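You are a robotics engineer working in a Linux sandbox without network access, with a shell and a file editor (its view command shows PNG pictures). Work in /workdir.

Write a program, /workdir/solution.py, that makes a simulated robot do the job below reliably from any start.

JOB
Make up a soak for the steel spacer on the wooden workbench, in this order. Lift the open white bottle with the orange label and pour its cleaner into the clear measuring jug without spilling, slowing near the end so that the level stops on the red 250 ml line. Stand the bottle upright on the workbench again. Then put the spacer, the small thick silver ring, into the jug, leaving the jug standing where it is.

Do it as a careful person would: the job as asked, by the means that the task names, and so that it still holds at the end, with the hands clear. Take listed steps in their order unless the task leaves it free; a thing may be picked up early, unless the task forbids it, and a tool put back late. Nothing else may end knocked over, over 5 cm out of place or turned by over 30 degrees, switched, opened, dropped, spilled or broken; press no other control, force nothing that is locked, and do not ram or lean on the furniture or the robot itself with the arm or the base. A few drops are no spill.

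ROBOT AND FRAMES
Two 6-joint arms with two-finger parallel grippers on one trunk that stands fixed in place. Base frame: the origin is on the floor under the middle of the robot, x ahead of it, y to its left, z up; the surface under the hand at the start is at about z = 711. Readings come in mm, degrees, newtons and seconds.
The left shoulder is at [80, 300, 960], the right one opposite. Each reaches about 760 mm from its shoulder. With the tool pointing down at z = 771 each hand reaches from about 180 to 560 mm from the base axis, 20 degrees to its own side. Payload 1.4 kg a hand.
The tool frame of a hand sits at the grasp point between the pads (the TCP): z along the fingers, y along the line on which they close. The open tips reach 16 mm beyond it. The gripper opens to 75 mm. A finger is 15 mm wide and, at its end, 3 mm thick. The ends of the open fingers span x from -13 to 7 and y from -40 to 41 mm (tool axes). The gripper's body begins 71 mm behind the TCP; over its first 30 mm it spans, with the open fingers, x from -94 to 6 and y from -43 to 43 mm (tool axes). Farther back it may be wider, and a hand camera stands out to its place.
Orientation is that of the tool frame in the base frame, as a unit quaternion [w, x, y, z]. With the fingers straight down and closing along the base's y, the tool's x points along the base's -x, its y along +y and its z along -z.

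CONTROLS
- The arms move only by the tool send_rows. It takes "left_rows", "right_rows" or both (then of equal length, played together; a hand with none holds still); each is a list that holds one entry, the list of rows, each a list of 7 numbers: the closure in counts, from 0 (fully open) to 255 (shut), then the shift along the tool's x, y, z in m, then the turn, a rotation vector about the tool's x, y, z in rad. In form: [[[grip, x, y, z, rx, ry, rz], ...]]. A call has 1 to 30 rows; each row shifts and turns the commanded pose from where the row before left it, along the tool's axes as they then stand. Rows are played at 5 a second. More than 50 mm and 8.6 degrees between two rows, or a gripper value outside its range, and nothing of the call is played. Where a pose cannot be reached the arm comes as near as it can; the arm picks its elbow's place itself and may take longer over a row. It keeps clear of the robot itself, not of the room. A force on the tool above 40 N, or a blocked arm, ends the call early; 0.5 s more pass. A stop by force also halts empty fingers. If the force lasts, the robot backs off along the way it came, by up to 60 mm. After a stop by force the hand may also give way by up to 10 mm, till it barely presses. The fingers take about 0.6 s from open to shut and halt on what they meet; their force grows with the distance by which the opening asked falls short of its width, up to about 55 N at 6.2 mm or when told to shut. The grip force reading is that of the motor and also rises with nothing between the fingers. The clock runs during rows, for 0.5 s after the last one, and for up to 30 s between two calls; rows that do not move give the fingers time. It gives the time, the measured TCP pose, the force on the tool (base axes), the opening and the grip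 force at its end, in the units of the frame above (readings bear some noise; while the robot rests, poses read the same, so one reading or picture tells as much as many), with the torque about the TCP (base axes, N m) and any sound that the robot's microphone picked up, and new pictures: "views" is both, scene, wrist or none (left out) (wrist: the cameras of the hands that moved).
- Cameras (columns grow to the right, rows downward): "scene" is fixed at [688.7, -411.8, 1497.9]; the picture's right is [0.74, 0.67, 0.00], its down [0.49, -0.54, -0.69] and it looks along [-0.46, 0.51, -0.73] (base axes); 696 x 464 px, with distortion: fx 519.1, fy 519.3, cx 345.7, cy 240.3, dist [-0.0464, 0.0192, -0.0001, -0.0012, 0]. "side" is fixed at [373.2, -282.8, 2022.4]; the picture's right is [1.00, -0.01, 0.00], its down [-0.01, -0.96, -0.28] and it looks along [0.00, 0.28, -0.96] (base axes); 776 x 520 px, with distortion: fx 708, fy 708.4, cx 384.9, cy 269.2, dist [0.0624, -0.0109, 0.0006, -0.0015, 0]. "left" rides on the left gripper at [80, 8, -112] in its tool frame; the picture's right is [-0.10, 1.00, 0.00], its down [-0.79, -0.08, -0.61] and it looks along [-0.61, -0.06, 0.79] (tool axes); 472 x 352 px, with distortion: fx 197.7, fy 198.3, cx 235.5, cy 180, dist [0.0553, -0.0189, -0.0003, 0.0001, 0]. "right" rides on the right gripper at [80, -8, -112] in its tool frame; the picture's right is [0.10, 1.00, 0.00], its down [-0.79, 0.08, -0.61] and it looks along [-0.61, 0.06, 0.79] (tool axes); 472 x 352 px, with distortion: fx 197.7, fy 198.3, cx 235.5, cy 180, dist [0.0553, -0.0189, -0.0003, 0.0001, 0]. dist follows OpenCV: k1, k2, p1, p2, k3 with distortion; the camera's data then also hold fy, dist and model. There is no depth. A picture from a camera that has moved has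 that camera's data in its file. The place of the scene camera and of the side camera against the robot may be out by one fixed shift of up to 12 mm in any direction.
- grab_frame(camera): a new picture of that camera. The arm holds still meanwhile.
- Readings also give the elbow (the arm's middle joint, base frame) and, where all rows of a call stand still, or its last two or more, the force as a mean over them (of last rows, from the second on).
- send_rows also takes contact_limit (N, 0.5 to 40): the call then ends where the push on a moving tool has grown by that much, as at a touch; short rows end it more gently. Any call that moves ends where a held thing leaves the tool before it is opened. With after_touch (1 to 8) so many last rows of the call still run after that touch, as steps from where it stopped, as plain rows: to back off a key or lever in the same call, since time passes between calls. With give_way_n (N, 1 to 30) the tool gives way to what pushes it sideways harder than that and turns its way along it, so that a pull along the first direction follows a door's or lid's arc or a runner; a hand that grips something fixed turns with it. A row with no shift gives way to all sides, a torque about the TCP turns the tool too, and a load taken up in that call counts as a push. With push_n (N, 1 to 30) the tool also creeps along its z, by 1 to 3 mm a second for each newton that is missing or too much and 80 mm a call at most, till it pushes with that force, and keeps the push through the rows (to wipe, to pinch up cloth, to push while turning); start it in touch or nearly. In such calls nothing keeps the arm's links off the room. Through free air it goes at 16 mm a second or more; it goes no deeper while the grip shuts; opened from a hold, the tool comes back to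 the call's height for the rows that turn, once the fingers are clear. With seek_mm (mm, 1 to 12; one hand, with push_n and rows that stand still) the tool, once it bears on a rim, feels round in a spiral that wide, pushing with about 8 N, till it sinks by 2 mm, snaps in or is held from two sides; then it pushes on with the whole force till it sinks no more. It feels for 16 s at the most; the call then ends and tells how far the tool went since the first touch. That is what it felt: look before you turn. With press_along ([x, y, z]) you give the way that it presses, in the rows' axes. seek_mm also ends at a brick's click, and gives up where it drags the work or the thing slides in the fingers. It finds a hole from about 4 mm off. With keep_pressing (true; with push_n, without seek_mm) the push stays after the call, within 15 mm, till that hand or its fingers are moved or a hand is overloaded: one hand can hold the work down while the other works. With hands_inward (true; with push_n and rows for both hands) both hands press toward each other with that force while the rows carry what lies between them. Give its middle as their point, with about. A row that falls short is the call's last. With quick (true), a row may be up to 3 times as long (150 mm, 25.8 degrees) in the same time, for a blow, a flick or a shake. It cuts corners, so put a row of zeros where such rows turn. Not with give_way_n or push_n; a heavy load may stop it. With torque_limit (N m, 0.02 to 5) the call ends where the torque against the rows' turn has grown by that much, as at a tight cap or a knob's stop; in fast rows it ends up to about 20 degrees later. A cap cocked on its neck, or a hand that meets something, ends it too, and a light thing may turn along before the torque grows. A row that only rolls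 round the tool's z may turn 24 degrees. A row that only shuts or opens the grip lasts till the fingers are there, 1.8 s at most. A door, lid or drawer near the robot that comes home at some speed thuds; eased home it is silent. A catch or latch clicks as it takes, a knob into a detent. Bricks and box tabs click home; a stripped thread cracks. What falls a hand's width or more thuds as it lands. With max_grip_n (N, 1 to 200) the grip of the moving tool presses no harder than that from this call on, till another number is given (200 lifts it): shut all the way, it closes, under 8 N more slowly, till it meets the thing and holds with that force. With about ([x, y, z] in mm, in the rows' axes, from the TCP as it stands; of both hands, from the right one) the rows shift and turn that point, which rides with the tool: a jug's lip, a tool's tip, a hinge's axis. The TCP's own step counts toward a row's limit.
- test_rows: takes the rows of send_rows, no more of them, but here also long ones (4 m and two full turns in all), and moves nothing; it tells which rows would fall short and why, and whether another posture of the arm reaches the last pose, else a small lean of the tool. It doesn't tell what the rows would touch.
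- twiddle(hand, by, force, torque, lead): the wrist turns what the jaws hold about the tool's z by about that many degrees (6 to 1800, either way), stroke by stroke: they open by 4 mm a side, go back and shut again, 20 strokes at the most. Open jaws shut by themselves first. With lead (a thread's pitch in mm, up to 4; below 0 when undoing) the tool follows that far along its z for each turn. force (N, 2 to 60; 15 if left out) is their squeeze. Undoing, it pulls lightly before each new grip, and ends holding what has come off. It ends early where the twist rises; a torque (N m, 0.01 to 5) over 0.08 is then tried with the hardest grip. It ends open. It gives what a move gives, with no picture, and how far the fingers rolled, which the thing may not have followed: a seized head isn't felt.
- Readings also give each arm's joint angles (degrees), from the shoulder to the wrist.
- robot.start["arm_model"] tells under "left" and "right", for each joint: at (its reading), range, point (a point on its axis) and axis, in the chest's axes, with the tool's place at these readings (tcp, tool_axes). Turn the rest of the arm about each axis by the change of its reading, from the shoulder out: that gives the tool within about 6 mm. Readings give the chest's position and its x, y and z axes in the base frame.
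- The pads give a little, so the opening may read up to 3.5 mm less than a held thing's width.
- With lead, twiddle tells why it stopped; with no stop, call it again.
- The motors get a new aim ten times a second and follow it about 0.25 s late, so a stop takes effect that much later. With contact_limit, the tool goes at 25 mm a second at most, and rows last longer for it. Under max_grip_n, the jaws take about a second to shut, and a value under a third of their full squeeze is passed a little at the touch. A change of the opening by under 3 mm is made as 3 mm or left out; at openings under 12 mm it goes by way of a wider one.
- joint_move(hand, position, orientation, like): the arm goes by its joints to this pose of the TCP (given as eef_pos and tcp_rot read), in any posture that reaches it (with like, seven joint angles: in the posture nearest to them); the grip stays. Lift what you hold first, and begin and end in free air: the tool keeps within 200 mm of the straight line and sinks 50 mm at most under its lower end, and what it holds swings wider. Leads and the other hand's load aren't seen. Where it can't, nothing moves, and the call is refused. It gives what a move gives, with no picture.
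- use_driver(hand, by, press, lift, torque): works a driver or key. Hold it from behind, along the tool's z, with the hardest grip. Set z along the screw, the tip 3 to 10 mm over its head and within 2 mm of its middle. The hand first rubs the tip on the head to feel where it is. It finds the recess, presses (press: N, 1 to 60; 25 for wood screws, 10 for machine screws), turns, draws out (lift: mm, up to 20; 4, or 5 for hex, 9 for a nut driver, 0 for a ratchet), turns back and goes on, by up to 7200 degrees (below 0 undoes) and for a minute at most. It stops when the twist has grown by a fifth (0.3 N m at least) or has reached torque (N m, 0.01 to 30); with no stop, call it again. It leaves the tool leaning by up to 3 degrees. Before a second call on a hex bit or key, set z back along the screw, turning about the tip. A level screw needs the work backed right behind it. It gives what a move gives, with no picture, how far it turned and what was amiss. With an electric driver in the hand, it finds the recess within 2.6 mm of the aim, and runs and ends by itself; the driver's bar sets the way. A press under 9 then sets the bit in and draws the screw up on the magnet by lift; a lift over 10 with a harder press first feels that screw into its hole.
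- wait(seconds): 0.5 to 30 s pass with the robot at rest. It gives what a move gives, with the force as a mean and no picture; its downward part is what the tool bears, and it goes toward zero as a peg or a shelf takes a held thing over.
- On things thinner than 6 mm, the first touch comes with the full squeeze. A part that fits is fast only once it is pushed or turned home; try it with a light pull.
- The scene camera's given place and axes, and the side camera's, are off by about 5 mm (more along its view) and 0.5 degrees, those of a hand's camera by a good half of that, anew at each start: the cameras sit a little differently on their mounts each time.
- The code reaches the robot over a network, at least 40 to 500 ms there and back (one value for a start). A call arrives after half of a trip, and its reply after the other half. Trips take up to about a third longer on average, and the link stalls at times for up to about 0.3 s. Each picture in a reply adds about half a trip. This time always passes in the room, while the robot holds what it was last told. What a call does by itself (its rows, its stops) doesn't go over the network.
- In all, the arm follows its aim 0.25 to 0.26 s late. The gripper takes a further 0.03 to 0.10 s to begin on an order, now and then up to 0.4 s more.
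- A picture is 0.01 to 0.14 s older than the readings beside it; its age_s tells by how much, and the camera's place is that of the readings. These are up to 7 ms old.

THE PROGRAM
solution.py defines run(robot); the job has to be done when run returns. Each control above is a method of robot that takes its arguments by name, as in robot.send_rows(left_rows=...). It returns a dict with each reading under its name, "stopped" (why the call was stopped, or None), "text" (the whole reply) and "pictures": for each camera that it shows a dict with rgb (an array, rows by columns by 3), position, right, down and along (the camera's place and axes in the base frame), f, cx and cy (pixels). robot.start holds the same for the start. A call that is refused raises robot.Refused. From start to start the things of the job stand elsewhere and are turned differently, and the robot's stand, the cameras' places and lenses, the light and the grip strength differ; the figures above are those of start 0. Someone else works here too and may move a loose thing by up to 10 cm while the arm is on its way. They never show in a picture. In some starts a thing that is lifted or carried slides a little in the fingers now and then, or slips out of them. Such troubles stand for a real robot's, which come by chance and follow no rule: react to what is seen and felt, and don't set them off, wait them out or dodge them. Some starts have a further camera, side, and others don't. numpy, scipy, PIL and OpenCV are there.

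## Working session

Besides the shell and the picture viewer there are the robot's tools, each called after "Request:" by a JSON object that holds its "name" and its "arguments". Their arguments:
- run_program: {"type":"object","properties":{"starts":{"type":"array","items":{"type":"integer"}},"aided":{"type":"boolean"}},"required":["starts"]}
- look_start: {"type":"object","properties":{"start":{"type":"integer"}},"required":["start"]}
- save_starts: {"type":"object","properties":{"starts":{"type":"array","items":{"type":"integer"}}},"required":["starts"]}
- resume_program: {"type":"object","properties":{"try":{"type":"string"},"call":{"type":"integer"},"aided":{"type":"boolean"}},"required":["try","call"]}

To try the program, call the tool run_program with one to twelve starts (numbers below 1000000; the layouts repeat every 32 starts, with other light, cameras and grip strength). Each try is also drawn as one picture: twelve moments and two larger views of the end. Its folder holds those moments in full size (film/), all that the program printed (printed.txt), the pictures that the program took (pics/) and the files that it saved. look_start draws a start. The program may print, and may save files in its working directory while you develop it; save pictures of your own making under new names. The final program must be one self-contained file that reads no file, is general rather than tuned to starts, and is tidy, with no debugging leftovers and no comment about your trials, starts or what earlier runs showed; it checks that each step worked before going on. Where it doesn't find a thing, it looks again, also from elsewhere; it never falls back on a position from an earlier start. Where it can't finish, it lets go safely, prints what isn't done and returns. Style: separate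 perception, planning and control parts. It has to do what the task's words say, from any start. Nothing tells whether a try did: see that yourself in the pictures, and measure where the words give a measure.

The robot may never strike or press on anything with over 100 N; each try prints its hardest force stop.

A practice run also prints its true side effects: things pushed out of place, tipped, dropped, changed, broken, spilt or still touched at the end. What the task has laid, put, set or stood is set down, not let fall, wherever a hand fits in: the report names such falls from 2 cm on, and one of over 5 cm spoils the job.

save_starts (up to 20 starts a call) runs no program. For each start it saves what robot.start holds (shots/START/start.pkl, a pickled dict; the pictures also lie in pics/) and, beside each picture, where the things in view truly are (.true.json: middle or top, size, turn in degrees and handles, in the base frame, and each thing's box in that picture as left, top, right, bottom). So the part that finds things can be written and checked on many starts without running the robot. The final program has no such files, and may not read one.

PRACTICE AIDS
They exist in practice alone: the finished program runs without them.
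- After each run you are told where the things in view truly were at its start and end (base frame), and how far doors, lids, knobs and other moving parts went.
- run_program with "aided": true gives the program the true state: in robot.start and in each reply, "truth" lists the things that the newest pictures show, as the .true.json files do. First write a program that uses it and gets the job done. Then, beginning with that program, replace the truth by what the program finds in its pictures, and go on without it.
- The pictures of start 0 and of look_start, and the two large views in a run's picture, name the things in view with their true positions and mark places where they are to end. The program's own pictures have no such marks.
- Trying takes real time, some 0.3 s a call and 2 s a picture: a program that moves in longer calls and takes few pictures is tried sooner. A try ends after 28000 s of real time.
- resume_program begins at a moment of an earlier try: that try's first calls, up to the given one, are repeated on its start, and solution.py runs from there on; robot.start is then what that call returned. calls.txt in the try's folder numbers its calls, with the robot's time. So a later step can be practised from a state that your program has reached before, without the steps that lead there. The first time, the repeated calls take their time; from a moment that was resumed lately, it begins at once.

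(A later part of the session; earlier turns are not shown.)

```bash
cd /workdir/dev; cat src/e_job.py; cat shim.py x_fault.py
```

```text
class Eyes:
    """Takes pictures with the robot's own parts masked, and finds things in them.

    Shadows and glare can raise false alarms; each one makes that check more lenient till the thing truly moves.
    """
    MOVED, LOST, SHIFTED = "seems to have been moved", "is not seen where it was", "seems to have shifted"

    def __init__(self, link, arms):
        self.link, self.arms = link, arms
        self.first = {arm.side: (link.start_frames[arm.side], arm.pose) for arm in arms}
        self.mounts = {camera: np.eye(4) for camera in ["left", "right"] + link.fixed_cameras}
        self.last_seen, self.alarms = {}, defaultdict(Counter)

    def calibrate_hands(self):
        for arm in self.arms:
            frames, tools = zip(self.first[arm.side], (self.link.frame(arm.side), arm.pose))
            self.mounts[arm.side] = calibrate_mount([Picture(frame, False) for frame in frames], tools, arm.opening)

    def align_fixed(self, pictures, things):
        """Shift the fixed cameras so that they agree on where these things stand."""
        for camera, picture in zip(self.link.fixed_cameras, pictures):
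            fits = [refine_on_bench(picture, shape, pose) for shape, pose in things]
            weights = np.array([quality for _, quality in fits]) ** 2
            offset = weights @ [(pose - seen)[:3, 3] for (_, pose), (seen, _) in zip(things, fits)] / (weights.sum() + 0.02)
            self.mounts[camera] = self.mounts[camera] @ shift(*offset @ picture.pose[:3, :3])

    def picture(self, camera):
        picture = Picture(self.link.frame(camera), camera in self.link.fixed_cameras)
        picture.pose = picture.pose @ self.mounts[camera]
        for arm in self.arms:
            own = [apply(arm.pose, block) for block in Fingers(arm.opening).blocks()]
            for block in own if arm.side == camera else arm.chain.blocks(arm.pose, arm.opening):
                picture.hide(block)
        return picture

    def overview(self):
        return [self.picture(camera) for camera in self.link.fixed_cameras]

    def find(self, shape, pictures, free_arms):
        """A thing's pose on the bench; where it does not stand out, the free hands look too, from pose to pose."""
        overview, pictures, maps = pictures, list(pictures), []
        for index in range(5):
            maps += [BenchSearch.scores(picture, shape) for picture in pictures[len(maps):]]
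            pose, _, lead = BenchSearch.best(pictures, shape, maps)
            sure = lead > BenchSearch.SURE
            if sure or index == 4:
                break
            for arm in free_arms:
                arm.travel(look_pose(arm.chain, index))
                pictures.append(self.picture(arm.side))
                arm.travel(arm.rest)
        note("find", shape.NAME, pose, sure, index)
        if lead < BenchSearch.LIKELY:
            raise Trouble(f"the {shape.NAME} is nowhere to be seen")
        if not (sure and shape.NAME in self.last_seen and norm((pose - self.last_seen[shape.NAME][1])[:3, 3]) < 20):
            self.alarms[shape.NAME].clear()
        self.last_seen[shape.NAME] = overview, pose
        return pose

    def alarm(self, shape, what):
        """A trouble with a thing. It is counted as a false alarm if the thing is then found where it was."""
        self.alarms[shape.NAME][what] += 1
        return Trouble(f"the {shape.NAME} {what}")

    def confirm(self, shape):
        """See that a thing still stands where it was last found; gives the new pictures."""
        earlier, pose = self.last_seen[shape.NAME]
        pictures, points = self.overview(), apply(pose, shape.hull(30 if shape.NAME == JUG.NAME else None))
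        shares = [bared(before, after, points) for before, after in zip(earlier, pictures)]
        note("bared", shape.NAME, *shares)
        if max(shares) > 0.07 * 4 ** self.alarms[shape.NAME][self.MOVED]:
            raise self.alarm(shape, self.MOVED)
        return pictures

    def close_look(self, arm, shape, guess, mm=4, degrees=1.5):
        """A thing's pose as the arm's readings place it."""
        picture = self.picture(arm.side)
        pose, quality = (locate_bottle if shape is BOTTLE else locate)(picture, shape, guess, mm, degrees)
        note("look", shape.NAME, picture.pose, pose, quality, guess, getattr(shape, "pool", None) and shape.pool.level)
        faint = quality * 1.3 ** self.alarms[shape.NAME][self.LOST] < shape.least_match
        if faint or tilt_of(pose) > 11 or abs(pose[2, 3] - BENCH) > 35:
            raise self.alarm(shape, self.LOST)
        return pose

    def read_level(self, arm, gauge):
        for _ in range(3):
            picture = self.picture(arm.side)
            if self.alarms[JUG.NAME][self.SHIFTED] < 2 and gauge.jug_moved(picture):
                raise self.alarm(JUG, self.SHIFTED)
            volume = gauge.read(picture)
            if volume is not None:
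                return volume
        raise Trouble("the level cannot be read")


class HeldBottle:
    """The bottle in a hand, steered by its pose as the fixed cameras see it."""
    WIDTHS = 54.0, 66.0

    def __init__(self, arm, eyes, stand, as_read):
        self.arm, self.eyes, self.stand = arm, eyes, stand
        self.in_hand = inv(arm.pose) @ as_read
        self.misreading = self.upright_misreading = as_read @ inv(stand)
        self.path, self.tilt, self.firm = None, 0.0, True
        arm.weight_at = apply(self.in_hand, np.array([0, 0, 75.0]))

    @property
    def pose(self):
        return inv(self.misreading) @ self.arm.pose @ self.in_hand

    def tool_for(self, pose):
        return self.misreading @ pose @ inv(self.in_hand)

    def move(self, *poses, **options):
        self.arm.move(*map(self.tool_for, poses), **options)

    def observe(self):
        """The bottle's pose as it is seen. The hold is no longer firm once it has swung in the fingers or is not seen."""
        pictures = self.eyes.overview()
        for swing in (0, -15, 15, -30, 30):
            in_hand = turn(y=swing) @ self.in_hand
            pose, quality = locate_held(pictures, inv(self.misreading) @ self.arm.pose @ in_hand)
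            note("held", pose, quality, self.pose, [p.pose for p in pictures])
            if quality > (0.33 if swing else 0.25):
                self.in_hand, self.firm = in_hand, self.firm and tilt_of(inv(self.pose) @ pose) < 14
                return pose
        self.firm = False
        return self.pose

    def bring_to(self, goal, within=0.0, **pace):
        """See where the bottle truly is and bring it to a pose, unless its lip is within so many mm of there."""
        for _ in range(3):
            pose = self.observe()
            miss = norm((pose @ PourPath.LIP - goal @ PourPath.LIP)[:3, 3])
            if miss > within:
                self.misreading = self.arm.pose @ self.in_hand @ inv(pose)
                self.arm.place(self.tool_for(goal), rounds=2, within=3, **pace)
            if miss < max(within, 10):
                break

    def aim(self, **options):
        """Bring the lip to its place over the jug."""
        self.bring_to(self.path.at(self.tilt), **options)
        if not self.firm:
            raise Trouble("the bottle does not sit in the hand as it was taken")

    def lift(self, path):
        if self.path is None:
            self.move(shift(z=12) @ self.stand, weight=6.0, speed=15)
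        self.move(path.at(0), speed=60)
        self.path, self.stand = path, path.stand
        self.arm.weigh()

    def tip(self, tilt, lowest=PourPath.OVER_CLUTTER, **options):
        try:
            self.move(*self.path.between(self.tilt, tilt, lowest), **options)
            self.tilt = tilt
        except Trouble:
            self.tilt = tilt_of(self.pose)
            raise

    def right_itself(self, lowest):
        """Go back along the path until the bottle hangs upright over its stand."""
        if self.tilt > PourPath.AIM_TILT:
            self.tip(max(self.tilt - 14, PourPath.AIM_TILT), lowest, spin=25)
        self.tip(0.0, lowest, speed=70, spin=15)
        self.misreading = self.upright_misreading

    def put_down(self):
        if self.path:
            self.right_itself(PourPath.OVER_CLUTTER)
            self.arm.weigh()
            self.bring_to(shift(z=40) @ self.stand)
            self.move(shift(z=10) @ self.stand, speed=30)
            self.arm.touch_down(60)
        self.arm.withdraw()


class Job:
    """Does the next step that is due, and looks afresh whenever one goes wrong."""
    PATIENCE = 15
    NECK_WIDTHS, SPACER_WIDTHS = (29.0, 44.0), (15.0, 39.0)

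    def __init__(self, robot):
        self.link = Link(robot)
        self.left, self.right = Arm(self.link, "left"), Arm(self.link, "right")
        self.eyes = Eyes(self.link, (self.left, self.right))
        self.jug_shape = JUG
        self.jug = self.bottle = self.bottle_home = self.held = self.spacer_rest = self.trail = None
        self.due = ["pour the cleaner up to the 250 ml line", "stand the bottle on the bench", "put the spacer into the jug"]

    def run(self):
        steps, troubles = [self.get_ready, self.pour_cleaner, self.stand_bottle, self.add_spacer], 0
        while steps and troubles < self.PATIENCE:
            try:
                steps[0]()
                steps.pop(0)
            except Trouble as trouble:
                troubles += 1
                note("trouble", str(trouble))
                print(f"Starting the step again: {trouble}.")
        if steps:
            self.give_up()
            print("Not done: " + "; ".join(self.due[-len(steps):]) + ".")

    def give_up(self):
        for action in (self.put_bottle_down, self.put_spacer_back, self.clear_hands):
            try:
                action()
            except Trouble as trouble:
                print(f"While letting go: {trouble}.")

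    def clear_hands(self):
        """Take the hands that hold nothing out of the way; gives those."""
        if self.held and not self.right.holds(HeldBottle.WIDTHS):
            self.held = None
        busy = {self.right: self.held, self.left: self.left.holds(self.SPACER_WIDTHS)}
        free = [arm for arm in busy if not busy[arm]]
        for arm in free:
            arm.withdraw()
        return free

    def approach(self, arm, shape, pose, way, height=SAFE_HEIGHT):
        """Take the hand along poses in a thing's frame, with a look before each move; gives the thing's pose."""
        arm.travel(reachable(arm.chain, pose @ way[0], 40), height)
        for index, target in enumerate(way[1:]):
            self.eyes.confirm(shape)
            pose = self.eyes.close_look(arm, shape, pose, *((12, 3) if index == 0 else ()))
            arm.place(pose @ target)
            arm.way_out = inv(target) @ way[1] if index else None
        self.eyes.confirm(shape)
        return pose

    def get_ready(self):
        self.clear_hands()
        self.eyes.calibrate_hands()
        pictures = [Picture(self.link.start_frames[camera], True) for camera in self.link.fixed_cameras]
        for arm in (self.left, self.right):
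            arm.rest = plan_rest(arm.chain, pictures)

    # ---- the cleaner

    def take_bottle(self):
        for _ in range(4):
            free, pictures = self.clear_hands(), self.eyes.overview()
            self.jug = self.eyes.find(self.jug_shape, pictures, free)
            self.bottle = self.eyes.find(BOTTLE, pictures, free)
            self.eyes.align_fixed(pictures, [(self.jug_shape, self.jug), (BOTTLE, self.bottle)])
            if self.bottle_home is None or norm(self.bottle[:3, 3] - self.bottle_home) > 40:
                self.bottle_home = self.bottle[:3, 3]
            stand, angle = plan_bottle_grip(self.right.chain, self.bottle, self.jug)
            note("plan", heading(stand[:, 0]), angle)
            if not angle:
                return self.grip_bottle(stand)
            self.turn_bottle(stand, angle)
        raise Trouble("the bottle does not turn its flat sides to the fingers")

    def turn_bottle(self, stand, angle):
        """Turn the bottle on the bench by its neck, so that its flat sides suit the hand."""
        arm = self.right
        way = plan_neck_approach(arm.chain, stand, angle)
        bottle = self.approach(arm, BOTTLE, stand, way)
        arm.way_out = inv(way[-1]) @ way[0]
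        arm.grip(arm.SHUT, force=25)
        note("neck", arm.opening)
        if not arm.holds(self.NECK_WIDTHS):
            raise Trouble("the fingers missed the bottle's neck")
        arm.move(*plan_neck_turn(bottle, way[-1], angle), spin=20)

    def grip_bottle(self, stand):
        arm = self.right
        as_read = self.approach(arm, BOTTLE, stand, body_approach())
        arm.grip(arm.SHUT)
        note("body", arm.opening)
        if not arm.holds(HeldBottle.WIDTHS):
            raise Trouble("the fingers missed the bottle")
        self.held = HeldBottle(arm, self.eyes, stand, as_read)

    def watch_jug(self):
        """Rest the left hand where its camera sees the jug's side; gives a gauge for that view."""
        arm, shape = self.left, self.jug_shape
        self.jug = self.eyes.find(shape, self.eyes.overview(), [arm])
        over, beside = plan_watch(arm.chain, self.jug)
        arm.travel(reachable(arm.chain, self.jug @ over, 40))
        self.eyes.confirm(shape)
        as_read = self.approach(arm, shape, self.jug, [beside, beside], height=BENCH)
        return Gauge(self.eyes.picture(arm.side), self.eyes.close_look(arm, shape, as_read), shape)

    def pour_cleaner(self):
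        if self.held and self.held.path and self.right.holds(HeldBottle.WIDTHS):
            self.held.right_itself(PourPath.OVER_JUG)
            if not self.held.firm:
                self.put_bottle_down()
        self.clear_hands()
        if not self.held:
            self.take_bottle()
        held = self.held
        gauge = self.watch_jug()
        path = PourPath(self.right.chain, plan_stand(held.stand, self.bottle_home, self.jug), self.jug)
        held.lift(path)
        note("weight", self.right.weight)
        held.tip(path.AIM_TILT, speed=70, spin=12)
        self.right.weigh()
        held.aim()
        volume = self.fill(gauge)
        print(f"The jug holds {volume:.0f} ml.")
        if volume > Dosing.TARGET + 3 * Dosing.SLACK:
            print("Not done: the level did not stop on the line.")

    def fill(self, gauge):
        """Pour, tip back and read the calm level, until it stands on the line; gives the volume."""
        held, dosing = self.held, Dosing()
        for _ in range(6):
            self.dose(gauge, dosing)
            beyond_flow = tilt_of(held.pose) - (dosing.flowed_at or 0)
            held.tip(held.tilt - 14, spin=25)
            self.link.wait(2.0)
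            volume = np.median([self.read_level(gauge) for _ in range(3)])
            note("volume", volume)
            if volume > Dosing.TARGET - Dosing.SLACK:
                return volume
            if dosing.flowed_at is None:
                break
            held.tip(held.tilt + 14 - beyond_flow - 2.5, spin=8)
            dosing.restart()
        raise Trouble("the level stays under the line")

    def read_level(self, gauge):
        volume = self.eyes.read_level(self.left, gauge)
        self.jug_shape = Jug(gauge.pool, volume)
        return volume

    def dose(self, gauge, dosing):
        """Tip the bottle step by step until the jug is about to hold enough, or the stream stalls."""
        arm, held = self.right, self.held
        aimed_at = held.tilt
        while held.tilt < PourPath.MOST_TILT:
            volume, tilt = self.read_level(gauge), tilt_of(held.pose)
            poured = volume - (dosing.volumes[-1] if dosing.volumes else volume)
            dosing.record(self.link.readings["clock"], tilt, volume)
            note("pour", self.link.readings["clock"], held.tilt, tilt, volume / 32, gauge.pool and gauge.pool.level, volume, dosing.flow)
            if dosing.enough or dosing.stalled(tilt):
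                return
            if dosing.flowed_at is None and abs(poured) < 0.5 and held.tilt > aimed_at + 18:
                aimed_at = held.tilt
                held.aim(within=14, speed=25, spin=5)
            else:
                held.tip(held.tilt + dosing.step(held.tilt), spin=8, lead=arm.lead, weight=arm.weight - 0.0098 * poured)
        raise Trouble("the bottle gives no more")

    def put_bottle_down(self):
        if self.held and self.right.holds(HeldBottle.WIDTHS):
            self.held.put_down()
        self.held = None

    def stand_bottle(self):
        self.put_bottle_down()
        free = self.clear_hands()
        self.bottle = self.eyes.find(BOTTLE, self.eyes.overview(), free)

    # ---- the spacer

    def take_spacer(self, pictures, free):
        arm, shape = self.left, SPACER
        if self.trail:
            shape, pictures = self.trail.on_bench(pictures, self.jug) or SPACER, self.trail.news(pictures)
        spacer = self.eyes.find(shape, pictures, free)
        arm.closure = arm.closure_for(SPACER_OPENING)
        self.approach(arm, shape, spacer, plan_spacer_approach(arm.chain, spacer, self.jug, self.bottle))
        self.trail = self.trail or SpacerTrail(pictures, self.jug, spacer)
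        arm.grip(arm.SHUT)
        note("spacer", arm.opening)
        self.spacer_rest, arm.way_out = arm.goal, None
        arm.move(shift(z=50) @ arm.goal, speed=60)
        if not arm.holds(self.SPACER_WIDTHS):
            raise Trouble("the fingers missed the spacer")

    def put_spacer_back(self):
        if self.left.holds(self.SPACER_WIDTHS):
            self.left.travel(shift(z=20) @ self.spacer_rest)
            self.left.touch_down(50)
            self.left.grip(0)

    def add_spacer(self):
        arm = self.left
        free = self.clear_hands()
        arm.travel(arm.rest)
        pictures = self.eyes.overview()
        self.jug = self.eyes.find(self.jug_shape, pictures, free)
        if arm in free:
            if self.trail and self.trail.in_jug(pictures, self.jug):
                return
            self.take_spacer(pictures, free)
        self.approach(arm, self.jug_shape, self.jug, plan_release(arm.chain, self.jug), BENCH + 215)
        if not arm.holds(self.SPACER_WIDTHS):
            raise Trouble("the spacer left the fingers")
        arm.withdraw(play=7)
        pictures = self.eyes.confirm(self.jug_shape)
        if not self.trail.in_jug(pictures, self.jug) and self.trail.on_bench(pictures, self.jug):
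            raise Trouble("the spacer missed the jug")


def run(robot):
    Job(robot).run()

# ---- dev shim ----
import pickle, traceback, time
np.set_printoptions(precision=1,suppress=True,linewidth=200)
class Rec:
    def __init__(s,r): s.r=r;s.start=r.start;s.Refused=r.Refused;s.log=[('start',{},s.strip(r.start))];s.truth={}; s.upd(r.start)
    def upd(s,rep):
        for t in rep.get('truth') or []: s.truth[t['name']]=t
    def strip(s,rep): return {k:v for k,v in rep.items() if k not in('pictures','arm_model')}
    def __getattr__(s,n):
        def f(**kw):
            rep=getattr(s.r,n)(**kw);s.log.append((n,kw,s.strip(rep)));s.upd(rep);return rep
        return f
REC=[None];NOTES=[]
def note(*a): NOTES.append((len(REC[0].log)-1,)+a)
_run=run
NOSIDE=False
def run(robot):
    if NOSIDE: robot.start['pictures'].pop('side',None)
    r=REC[0]=Rec(robot)
    try: _run(r)
    except Exception: traceback.print_exc()
    pickle.dump((r.log,NOTES),open('log.pkl','wb'))

def inject(robot, modes):
    rng=np.random.default_rng(int(abs(robot.start['left_eef_pos'][0]*10+robot.start['right_eef_pos'][1]*1000)));done=set()
    def once(k):
        if k in done or k.split(':')[0] not in modes: return False
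        done.add(k);return True
    lift,find,take=HeldBottle.lift,Eyes.find,Job.take_spacer
    def lift2(self,path):
        lift(self,path)
        if once('swing'):
            a=rng.choice([-22,-12,12,22]);print('inject swing',a);self.in_hand=turn(y=a)@self.in_hand
    def find2(self,shape,pictures,free):
        pose=find(self,shape,pictures,free)
        key='off:'+shape.NAME+str(len(free))+str(bool(getattr(shape,'pool',0)))
        if not(key=='off:jug2False') and once(key):
            a=rng.uniform(0,360);r=rng.uniform(30,90);print('inject off',shape.NAME,int(a),int(r))
            pose=shift(r*np.cos(np.radians(a)),r*np.sin(np.radians(a)))@pose;self.last_seen[shape.NAME]=(self.last_seen[shape.NAME][0],pose)
        return pose
    def take2(self,pictures,free):
        take(self,pictures,free)
        if once('rim'):
            arm=self.left;pitch=np.degrees(np.arcsin(-arm.goal[2,2]));x=375 if REC[0].truth['wooden workbench']['top'][0]<680 else 392;az=rng.uniform(-25,5)
            print('inject rim',pitch)
            goal=tool_pose([x,290,BENCH+27],az,pitch+73)
            arm.travel(tool_pose([x,290,BENCH+90],az,70),BENCH+200);arm.move(shift(z=30)@goal,speed=80);arm.place(goal)
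            arm.grip(arm.closure_for(60));arm.move(shift(z=40)@arm.goal,speed=50);arm.move(tool_pose([x,290,BENCH+120],0,70))
            raise Trouble('injected')
    HeldBottle.lift,Eyes.find,Job.take_spacer=lift2,find2,take2
    if 'rim' in modes:
        global plan_spacer_approach
        plan=plan_spacer_approach
        def plan2(chain,sp,jug,bottle):
            if 'rim' in done: return plan(chain,sp,jug,bottle)
            grip=tool_pose(sp[:3,3]+[0,0,18],chain.radial(sp[:3,3])-20,48);return [inv(sp)@shift(z=up)@grip for up in(110,55,22,0)]
        plan_spacer_approach=plan2
def _run(robot):
    inject(robot,MODES);Job(robot).run()
```

```bash
cd /workdir/dev; cat src/a_geo.py src/c_plan.py
```

```text
"""Pour 250 ml of cleaner into the jug, stand the bottle up again and put the spacer into the jug.

Lengths are in mm, angles in degrees and poses are 4 x 4 matrices in the robot's base frame.
The file has four parts: geometry, perception, planning and control.
"""
from collections import Counter, defaultdict
from copy import copy

import cv2
import numpy as np
from numpy.linalg import inv, norm
from scipy.spatial.transform import Rotation


class Trouble(Exception):
    """A step could not be done."""


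# ======================================================================================
# Geometry and arm kinematics
# ======================================================================================

def shift(x=0.0, y=0.0, z=0.0):
    pose = np.eye(4)
    pose[:3, 3] = x, y, z
    return pose


def turn(x=0.0, y=0.0, z=0.0):
    """Rotation by the rotation vector (x, y, z)."""
    pose = np.eye(4)
    pose[:3, :3] = cv2.Rodrigues(np.radians([x, y, z]))[0]
    return pose


def turn_each(vectors):
    poses = np.tile(np.eye(4), (len(vectors), 1, 1))
    poses[:, :3, :3] = Rotation.from_rotvec(vectors, degrees=True).as_matrix()
    return poses


def twist(v):
    return shift(*v[:3]) @ turn(*v[3:])


def untwist(pose):
    return np.r_[pose[:3, 3], np.degrees(Rotation.from_matrix(pose[:3, :3]).as_rotvec())]


def apply(pose, points):
    return points @ pose[:3, :3].T + pose[:3, 3]


def apply_each(poses, points):
    return points @ poses[:, :3, :3].swapaxes(1, 2) + poses[:, None, :3, 3]


def box(low, high):
    return np.array([[x, y, z] for x in (low[0], high[0]) for y in (low[1], high[1]) for z in (low[2], high[2])], float)


def unit(v):
    return v / (norm(v, axis=-1, keepdims=True) + 1e-9)


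def heading(v):
    return float(np.degrees(np.arctan2(v[1], v[0])))


def wrap(angle, period=360.0):
    return (angle + period / 2) % period - period / 2


def tilt_of(pose):
    return float(np.degrees(np.arccos(np.clip(pose[2, 2], -1, 1))))


def tool_pose(position, azimuth, pitch):
    """The fingers head along azimuth, point pitch below level and close along a level line."""
    return shift(*position) @ turn(z=azimuth) @ turn(y=pitch + 90)


def blend(a, b, share):
    step = untwist(inv(a) @ b)
    return a @ twist(step * share)


def distance(a, b):
    """Shift and turn between two poses."""
    step = untwist(inv(a) @ b)
    return norm(step[:3]), norm(step[3:])


class Chain:
    """Kinematics of one arm: base turn, three parallel hinges, wrist yaw and wrist roll."""
    UPPER, FORE, WRIST, HAND, HAND_OFFSET, SHOULDER_OFFSET, ELBOW_BEND = 264.0, 252.3, 74.0, 166.0, 44.3, 20.0, -13.76
    LOW = np.array([-140, -80, 10, -80, -80, -110])
    HIGH = np.array([140, 110, 168, 80, 80, 110])

    def __init__(self, side):
        self.base = np.array([60.0, 300.0 if side == "left" else -300.0, 960.0])

    def radial(self, point):
        return heading(np.asarray(point)[:2] - self.base[:2])

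    def joints(self, pose):
        """Joint angles for a tool pose; NaN where it is out of reach."""
        x_axis, z_axis = pose[:3, 0], pose[:3, 2]
        wrist = pose[:3, 3] - self.HAND * z_axis - self.HAND_OFFSET * x_axis - self.base
        swing = np.arctan2(wrist[1], wrist[0])
        out = np.array([np.cos(swing), np.sin(swing), 0])
        yaw = np.arcsin(np.clip(z_axis @ [-out[1], out[0], 0], -1, 1))
        slope = np.arctan2(z_axis @ out, z_axis[2]) % (2 * np.pi)
        r = np.hypot(*wrist[:2]) - self.SHOULDER_OFFSET - self.WRIST * np.sin(slope)
        z = wrist[2] - self.WRIST * np.cos(slope)
        cos_elbow = (r * r + z * z - self.UPPER ** 2 - self.FORE ** 2) / (2 * self.UPPER * self.FORE)
        if abs(cos_elbow) >= 1:
            return np.full(6, np.nan)
        bend = np.arccos(cos_elbow)
        shoulder = np.arctan2(r, z) - np.arctan2(self.FORE * np.sin(bend), self.UPPER + self.FORE * cos_elbow)
        elbow = bend - np.radians(self.ELBOW_BEND)
        unrolled = np.cos(slope) * out - [0, 0, np.sin(slope)]
        roll = np.arctan2(x_axis @ np.cross(z_axis, unrolled), x_axis @ unrolled)
        return np.degrees([swing, shoulder, elbow, slope - shoulder - elbow, yaw, roll])

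    def frames(self, q):
        """The frame of each joint, and last that of the tool."""
        steps = [shift(*self.base) @ turn(z=q[0]),
                 shift(x=self.SHOULDER_OFFSET) @ turn(y=q[1]),
                 shift(z=self.UPPER) @ turn(y=q[2] + self.ELBOW_BEND),
                 shift(z=self.FORE) @ turn(y=q[3] - self.ELBOW_BEND),
                 shift(z=self.WRIST) @ turn(x=-q[4]),
                 turn(z=q[5]),
                 shift(self.HAND_OFFSET, 0, self.HAND)]
        frames = steps[:1]
        for step in steps[1:]:
            frames.append(frames[-1] @ step)
        return frames

    def margin(self, pose):
        """How far the nearest joint stays from its limit."""
        q = self.joints(pose)
        return -99.0 if np.isnan(q[0]) else float(np.minimum(q - self.LOW, self.HIGH - q).min())

    @staticmethod
    def hand_blocks(opening):
        """The corners of blocks that hold the hand's body, its camera and its fingers, in the tool frame."""
        half = opening / 2
        fingers = [np.r_[box([-8, side * half, 16], [7, side * (half + 4), 0]),
                         box([-70, side * half, -55], [7, side * (half + 26), -55])] for side in (-1, 1)]
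        return [box([-95, -45, -115], [8, 45, -68]), box([0, -22, -130], [98, 22, -95])] + fingers

    def blocks(self, pose, opening):
        """The corners of blocks that hold the whole arm."""
        frames = self.frames(self.joints(pose))
        links = [apply(frames[i], box([-48, -42, -40], [48, 42, length + 35]))
                 for i, length in ((1, self.UPPER), (2, self.FORE), (3, self.WRIST), (4, 30))]
        return links + [apply(pose, corners) for corners in self.hand_blocks(opening)]

    def weight_torques(self, q, point):
        """Joint torques (N m) from a weight of one newton that hangs at a point."""
        axes = [(0, 0, 1), (0, 1, 0), (0, 1, 0), (0, 1, 0), (-1, 0, 0), (0, 0, 1)]
        return np.array([(f[:3, :3] @ a) @ np.cross(point - f[:3, 3], [0, 0, -1e-3])
                         for f, a in zip(self.frames(q), axes)])

# ======================================================================================
# Planning
# ======================================================================================

OPEN = 75.0
SAFE_HEIGHT = BENCH + 300
BODY_GRIP = tool_pose([-4, 0, 128], 0, 28)
NECK_HEIGHT = 228.0
SPACER_OPENING = 62.0


def hand_points(opening):
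    """Points all over the hand, in the tool frame."""
    return np.concatenate([np.linspace(block[:, None], block[None], 5).reshape(-1, 3)
                           for block in Chain.hand_blocks(opening)])


def clearance(points, thing, radius, height):
    """How far points stay from an upright cylinder round a thing."""
    out = norm(points[:, :2] - thing[:2, 3], axis=1) - radius
    up = points[:, 2] - BENCH - height
    return float(np.where((out > 0) & (up > 0), np.hypot(out, up), np.maximum(out, up)).min())


def jug_clearance(points, jug):
    """The clearance from the jug, where its handle counts for less since it is on one side only."""
    return min(clearance(points, jug, 62, JUG.TOP), 20 + 0.5 * clearance(points, jug, JUG.HANDLE_REACH, 135))


def reachable(chain, pose, leeway):
    """The tool pose, with its heading and pitch changed within the leeway by as little as the joints ask."""
    def changed(swing, pitch):
        return shift(*pose[:3, 3]) @ turn(z=swing) @ shift(*-pose[:3, 3]) @ pose @ turn(y=pitch)

    outward = np.clip(wrap(chain.radial(pose[:3, 3]) - heading(pose[:, 2])), -leeway / 2, leeway / 2)
    changes = [(swing, pitch) for swing in np.linspace(0, outward, 1 + int(abs(outward) / 8))
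               for pitch in np.arange(-2 * int(leeway / 4), leeway / 8, 2.0)]
    best = pose
    for change in sorted(changes, key=norm):
        if chain.margin(best) >= 0:
            break
        best = max(best, changed(*change), key=chain.margin)
    return best


def look_pose(chain, index=0):
    """Poses high over the bench that each give another view of it; the last is beside it."""
    x, y, azimuth = ((310, 420, 25), (340, 190, 45), (430, 330, 55), (330, 300, -10), (200, 440, -10))[index]
    side = np.sign(chain.base[1])
    return reachable(chain, tool_pose([x, side * y, SAFE_HEIGHT + 10], -side * azimuth, 62), 100)


def plan_rest(chain, pictures):
    """Where a free hand waits: over the bench, unless the arm would hide it from a fixed camera there."""
    bench = np.mgrid[350:560:30, -300:360:30, BENCH:BENCH + 150:70].reshape(3, -1).T
    over, beside = look_pose(chain), look_pose(chain, -1)
    hidden = [sum(picture.hidden_share(bench, chain.blocks(pose, OPEN)) for picture in pictures) for pose in (over, beside)]
    return beside if hidden[1] < hidden[0] - 0.1 else over


def body_approach():
    """The tool poses on the way to the bottle's flat sides, in the bottle's frame."""
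    return [shift(-back, 0, up) @ BODY_GRIP for back, up in ((85, 140), (85, 35), (65, 10), (40, 0), (0, 0))]


def plan_bottle_grip(chain, bottle, jug):
    """The bottle's pose with x heading away from the hand, and by how much it first has to be turned."""
    def facing(azimuth):
        return shift(*bottle[:3, 3]) @ turn(z=azimuth)

    def room(azimuth):
        poses = [facing(azimuth) @ pose for pose in body_approach()[1:] + [shift(z=70) @ BODY_GRIP]]
        gap = min(jug_clearance(apply(pose, hand_points(OPEN)), jug) for pose in poses[::2])
        return min(min(chain.margin(pose) for pose in poses), gap - 25, 25)

    azimuths = chain.radial(bottle[:3, 3]) + np.arange(15, 70, 4)
    rooms = [room(azimuth) for azimuth in azimuths]
    best = azimuths[np.argmax(np.convolve(rooms, [1, 2, 1], "same"))]
    as_it_stands = best + wrap(heading(bottle[:, 0]) - best, 180)
    will_do = as_it_stands > 5 and room(as_it_stands) >= min(4, max(rooms) - 7)
    return facing(as_it_stands), 0.0 if will_do else best - as_it_stands


def plan_neck_approach(chain, bottle, angle):
    """The tool poses on the way to a grip by which the bottle can be turned by this angle, in its frame."""
    neck = bottle[:3, 3] + [0, 0, NECK_HEIGHT]

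    def room(azimuth, pitch):
        return min(chain.margin(tool_pose(neck + [0, 0, up], azimuth + a, pitch)) for a in (0, angle) for up in (0, 60))

    options = [(chain.radial(neck) - angle / 2 + off, pitch) for pitch in (55, 48, 40) for off in (0, -10, 10)]
    grip = inv(bottle) @ tool_pose(neck, *max(options, key=lambda option: min(room(*option), 8)))
    return [shift(z=up) @ grip @ shift(z=-back) for back, up in ((70, 25), (35, 0), (0, 0))]


def plan_watch(chain, jug):
    """The tool poses on the way to where a hand camera sees the jug's side, in the jug's frame."""
    def poses(azimuth):
        return [turn(z=azimuth) @ tool_pose([-145, 0, up], 0, 28) for up in (225, 100)]

    def value(azimuth):
        return min(*(chain.margin(jug @ pose) for pose in poses(azimuth)), 8) - 0.1 * abs(azimuth + 75)

    return poses(max(range(-110, 11, 5), key=value))


def plan_neck_turn(bottle, grip, angle):
    """The tool poses that turn the bottle and ease it a little away from the bench's front edge."""
    return [shift(8 * share) @ bottle @ turn(z=angle * share) @ grip for share in np.linspace(0, 1, 7)[1:]]


def plan_stand(stand, home, jug):
    """How to put the bottle down: where it first stood, unless the jug has come too near."""
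    away = home - jug[:3, 3]
    return shift(*home - stand[:3, 3] + max(135 - norm(away), 0) * unit(away)) @ stand


class PourPath:
    """The bottle's poses from over its stand to over the jug, and as it tips there."""
    SKEW, AIM_TILT, MOST_TILT = 50.0, 42.0, 112.0
    LIP = shift(16.5 * np.cos(np.radians(SKEW)), 16.5 * np.sin(np.radians(SKEW)), BOTTLE.TOP)
    GAP, OVER_CLUTTER, OVER_JUG = 24.0, BENCH + 76, BENCH + JUG.TOP + 20

    def __init__(self, chain, stand, jug):
        self.stand, self.jug = stand, jug
        self.points = np.r_[BOTTLE.hull(), apply(BODY_GRIP, hand_points(60))]

        def value(direction):
            self.direction = direction
            room = min(chain.margin(self.at(tilt) @ BODY_GRIP) for tilt in (10, 25, 42, 60, 80, 100, 112))
            return min(room, 20) - 0.1 * abs(direction - 105)

        self.direction = max(range(60, 151, 10), key=value)

    def at(self, tilt, lowest=OVER_CLUTTER):
        """The bottle's pose at a tilt: as low as its clearance from the jug and the things on the bench allows."""
        share = min(tilt / self.AIM_TILT, 1.0)
        first = self.jug[:3, 3] - (self.stand @ self.LIP)[:3, 3]
        bearing = self.direction + (1 - share) * wrap(heading(first) - self.direction)
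        back = (1 - share) * norm(first[:2]) + share * np.interp(tilt, [self.AIM_TILT, 65], [22, 10])
        skew = share * self.SKEW + (1 - share) * wrap(self.direction - heading(self.stand[:, 0]))
        pose = (shift(*self.jug[:2, 3]) @ turn(z=bearing) @ shift(-back) @ turn(z=self.direction - bearing)
                @ turn(y=tilt) @ turn(z=-skew) @ inv(self.LIP))
        points = apply(pose, self.points)
        out = norm(points[:, :2] - self.jug[:2, 3], axis=1)
        floor = BENCH + self.GAP + np.maximum(JUG.TOP - 3 * np.maximum(out - 80, 0), 133 - 3 * np.maximum(out - 110, 0))
        return shift(z=(np.maximum(floor, lowest) - points[:, 2]).max()) @ pose

    def between(self, start, end, lowest=OVER_CLUTTER):
        return [self.at(tilt, lowest) for tilt in np.linspace(start, end, 2 + int(abs(end - start) / 6))[1:]]


class Dosing:
    """Chooses tilt steps from the readings of the volume, so that the flow slows as the level nears the line.

    At each tilt, YIELDS tells the ml that one more degree lets out and HEADS by how much it raises the flow's root.
    """
    TARGET, SLACK = 250.0, 7.0
    FASTEST, SLOWEST, AFTERFLOW = 13.0, 2.5, 0.5
    TILTS = [45, 60, 70, 78, 85, 92, 100, 110]
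    YIELDS = [3, 6, 11, 20, 30, 28, 18, 8]
    HEADS = [0.3, 0.5, 0.7, 0.9, 1.0, 1.0, 0.8, 0.6]

    def __init__(self):
        self.times, self.volumes = [], []
        self.highest = self.flowed_at = None
        self.leap = 1.0

    def record(self, time, tilt, volume):
        self.times, self.volumes = self.times[-2:] + [time], self.volumes[-2:] + [volume]
        if self.highest is None:
            self.highest = volume
        if volume > self.highest + 3:
            self.highest, self.flowed_at, self.leap = volume, tilt, 1.0

    def restart(self):
        """Begin a new go; after each that stays dry, the next may tip much farther."""
        self.times, self.volumes, self.highest = [], [], None
        self.flowed_at, self.leap = self.flowed_at + self.leap, 2 * self.leap

    @property
    def flow(self):
        return max(np.polyfit(self.times, self.volumes, 1)[0], 0.0) if len(self.times) > 1 else 0.0

    @property
    def period(self):
        return float(np.clip(np.diff(self.times).mean(), 0.8, 2.5)) if len(self.times) > 1 else 1.0

    @property
    def enough(self):
        """Whether tipping back now leaves the level nearest to the line."""
        coming = self.flow * (self.AFTERFLOW + self.period / 2)
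        return self.volumes[-1] + coming >= self.TARGET - (0 if self.flow > 1 else 4)

    def stalled(self, tilt):
        """Whether the stream has broken off and stays off: tipping on would let it loose in a gush."""
        return self.flowed_at is not None and tilt > self.flowed_at + 2.2

    def step(self, tilt):
        """Make up for what runs out, and bring the flow to what suits the rest."""
        flow, rest = self.flow, self.TARGET - self.volumes[-1] - self.period * self.flow
        wanted = np.clip(self.SLOWEST + rest / 7, self.SLOWEST, self.FASTEST)
        upkeep = min(wanted, flow) * self.period / np.interp(tilt, self.TILTS, self.YIELDS)
        gain = 0.3 if self.flowed_at else 0.35
        change = gain * (np.sqrt(wanted) - np.sqrt(flow)) / np.interp(tilt, self.TILTS, self.HEADS)
        too_fast = flow > 2 * wanted + 3
        return float(np.clip(2 * change, -6, 0) if too_fast else np.clip(upkeep + change, 0, 3))


def plan_spacer_approach(chain, spacer, jug, bottle):
    """The tool poses on the way to a grip on the spacer that keeps the hand and the joints clear, in its frame."""
    points = hand_points(SPACER_OPENING)

    def pose(option):
        return tool_pose(spacer[:3, 3] + [0, 0, 20], chain.radial(spacer[:3, 3]) + option[0], option[1])

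    def value(option):
        joints = min(chain.margin(shift(z=up) @ pose(option)) for up in (0, 110))
        room = min(jug_clearance(apply(pose(option), points), jug), clearance(apply(pose(option), points), bottle, 50, 250))
        return min(room, 40) + 3 * min(joints, 3) - 0.05 * abs(option[0]) - 0.2 * abs(option[1] - 70)

    grip = pose(max(((azimuth, pitch) for azimuth in range(-80, 81, 10) for pitch in (70, 62, 54, 46)), key=value))
    return [inv(spacer) @ shift(z=up) @ grip for up in (110, 55, 22, 0)]


def plan_release(chain, jug):
    """The tool poses on the way into the jug, as deep as the hand stays off the rim, in the jug's frame."""
    def poses(pitch):
        facing = shift(*jug[:3, 3]) @ turn(z=chain.radial(jug[:3, 3]))
        return [facing @ tool_pose([4, 0, height], 0, pitch) for height in (214, 180, 115)]

    pitch = max((64, 60, 56, 52, 48), key=lambda pitch: min(*map(chain.margin, poses(pitch)), 5))
    return [inv(jug) @ pose for pose in poses(pitch)]
```

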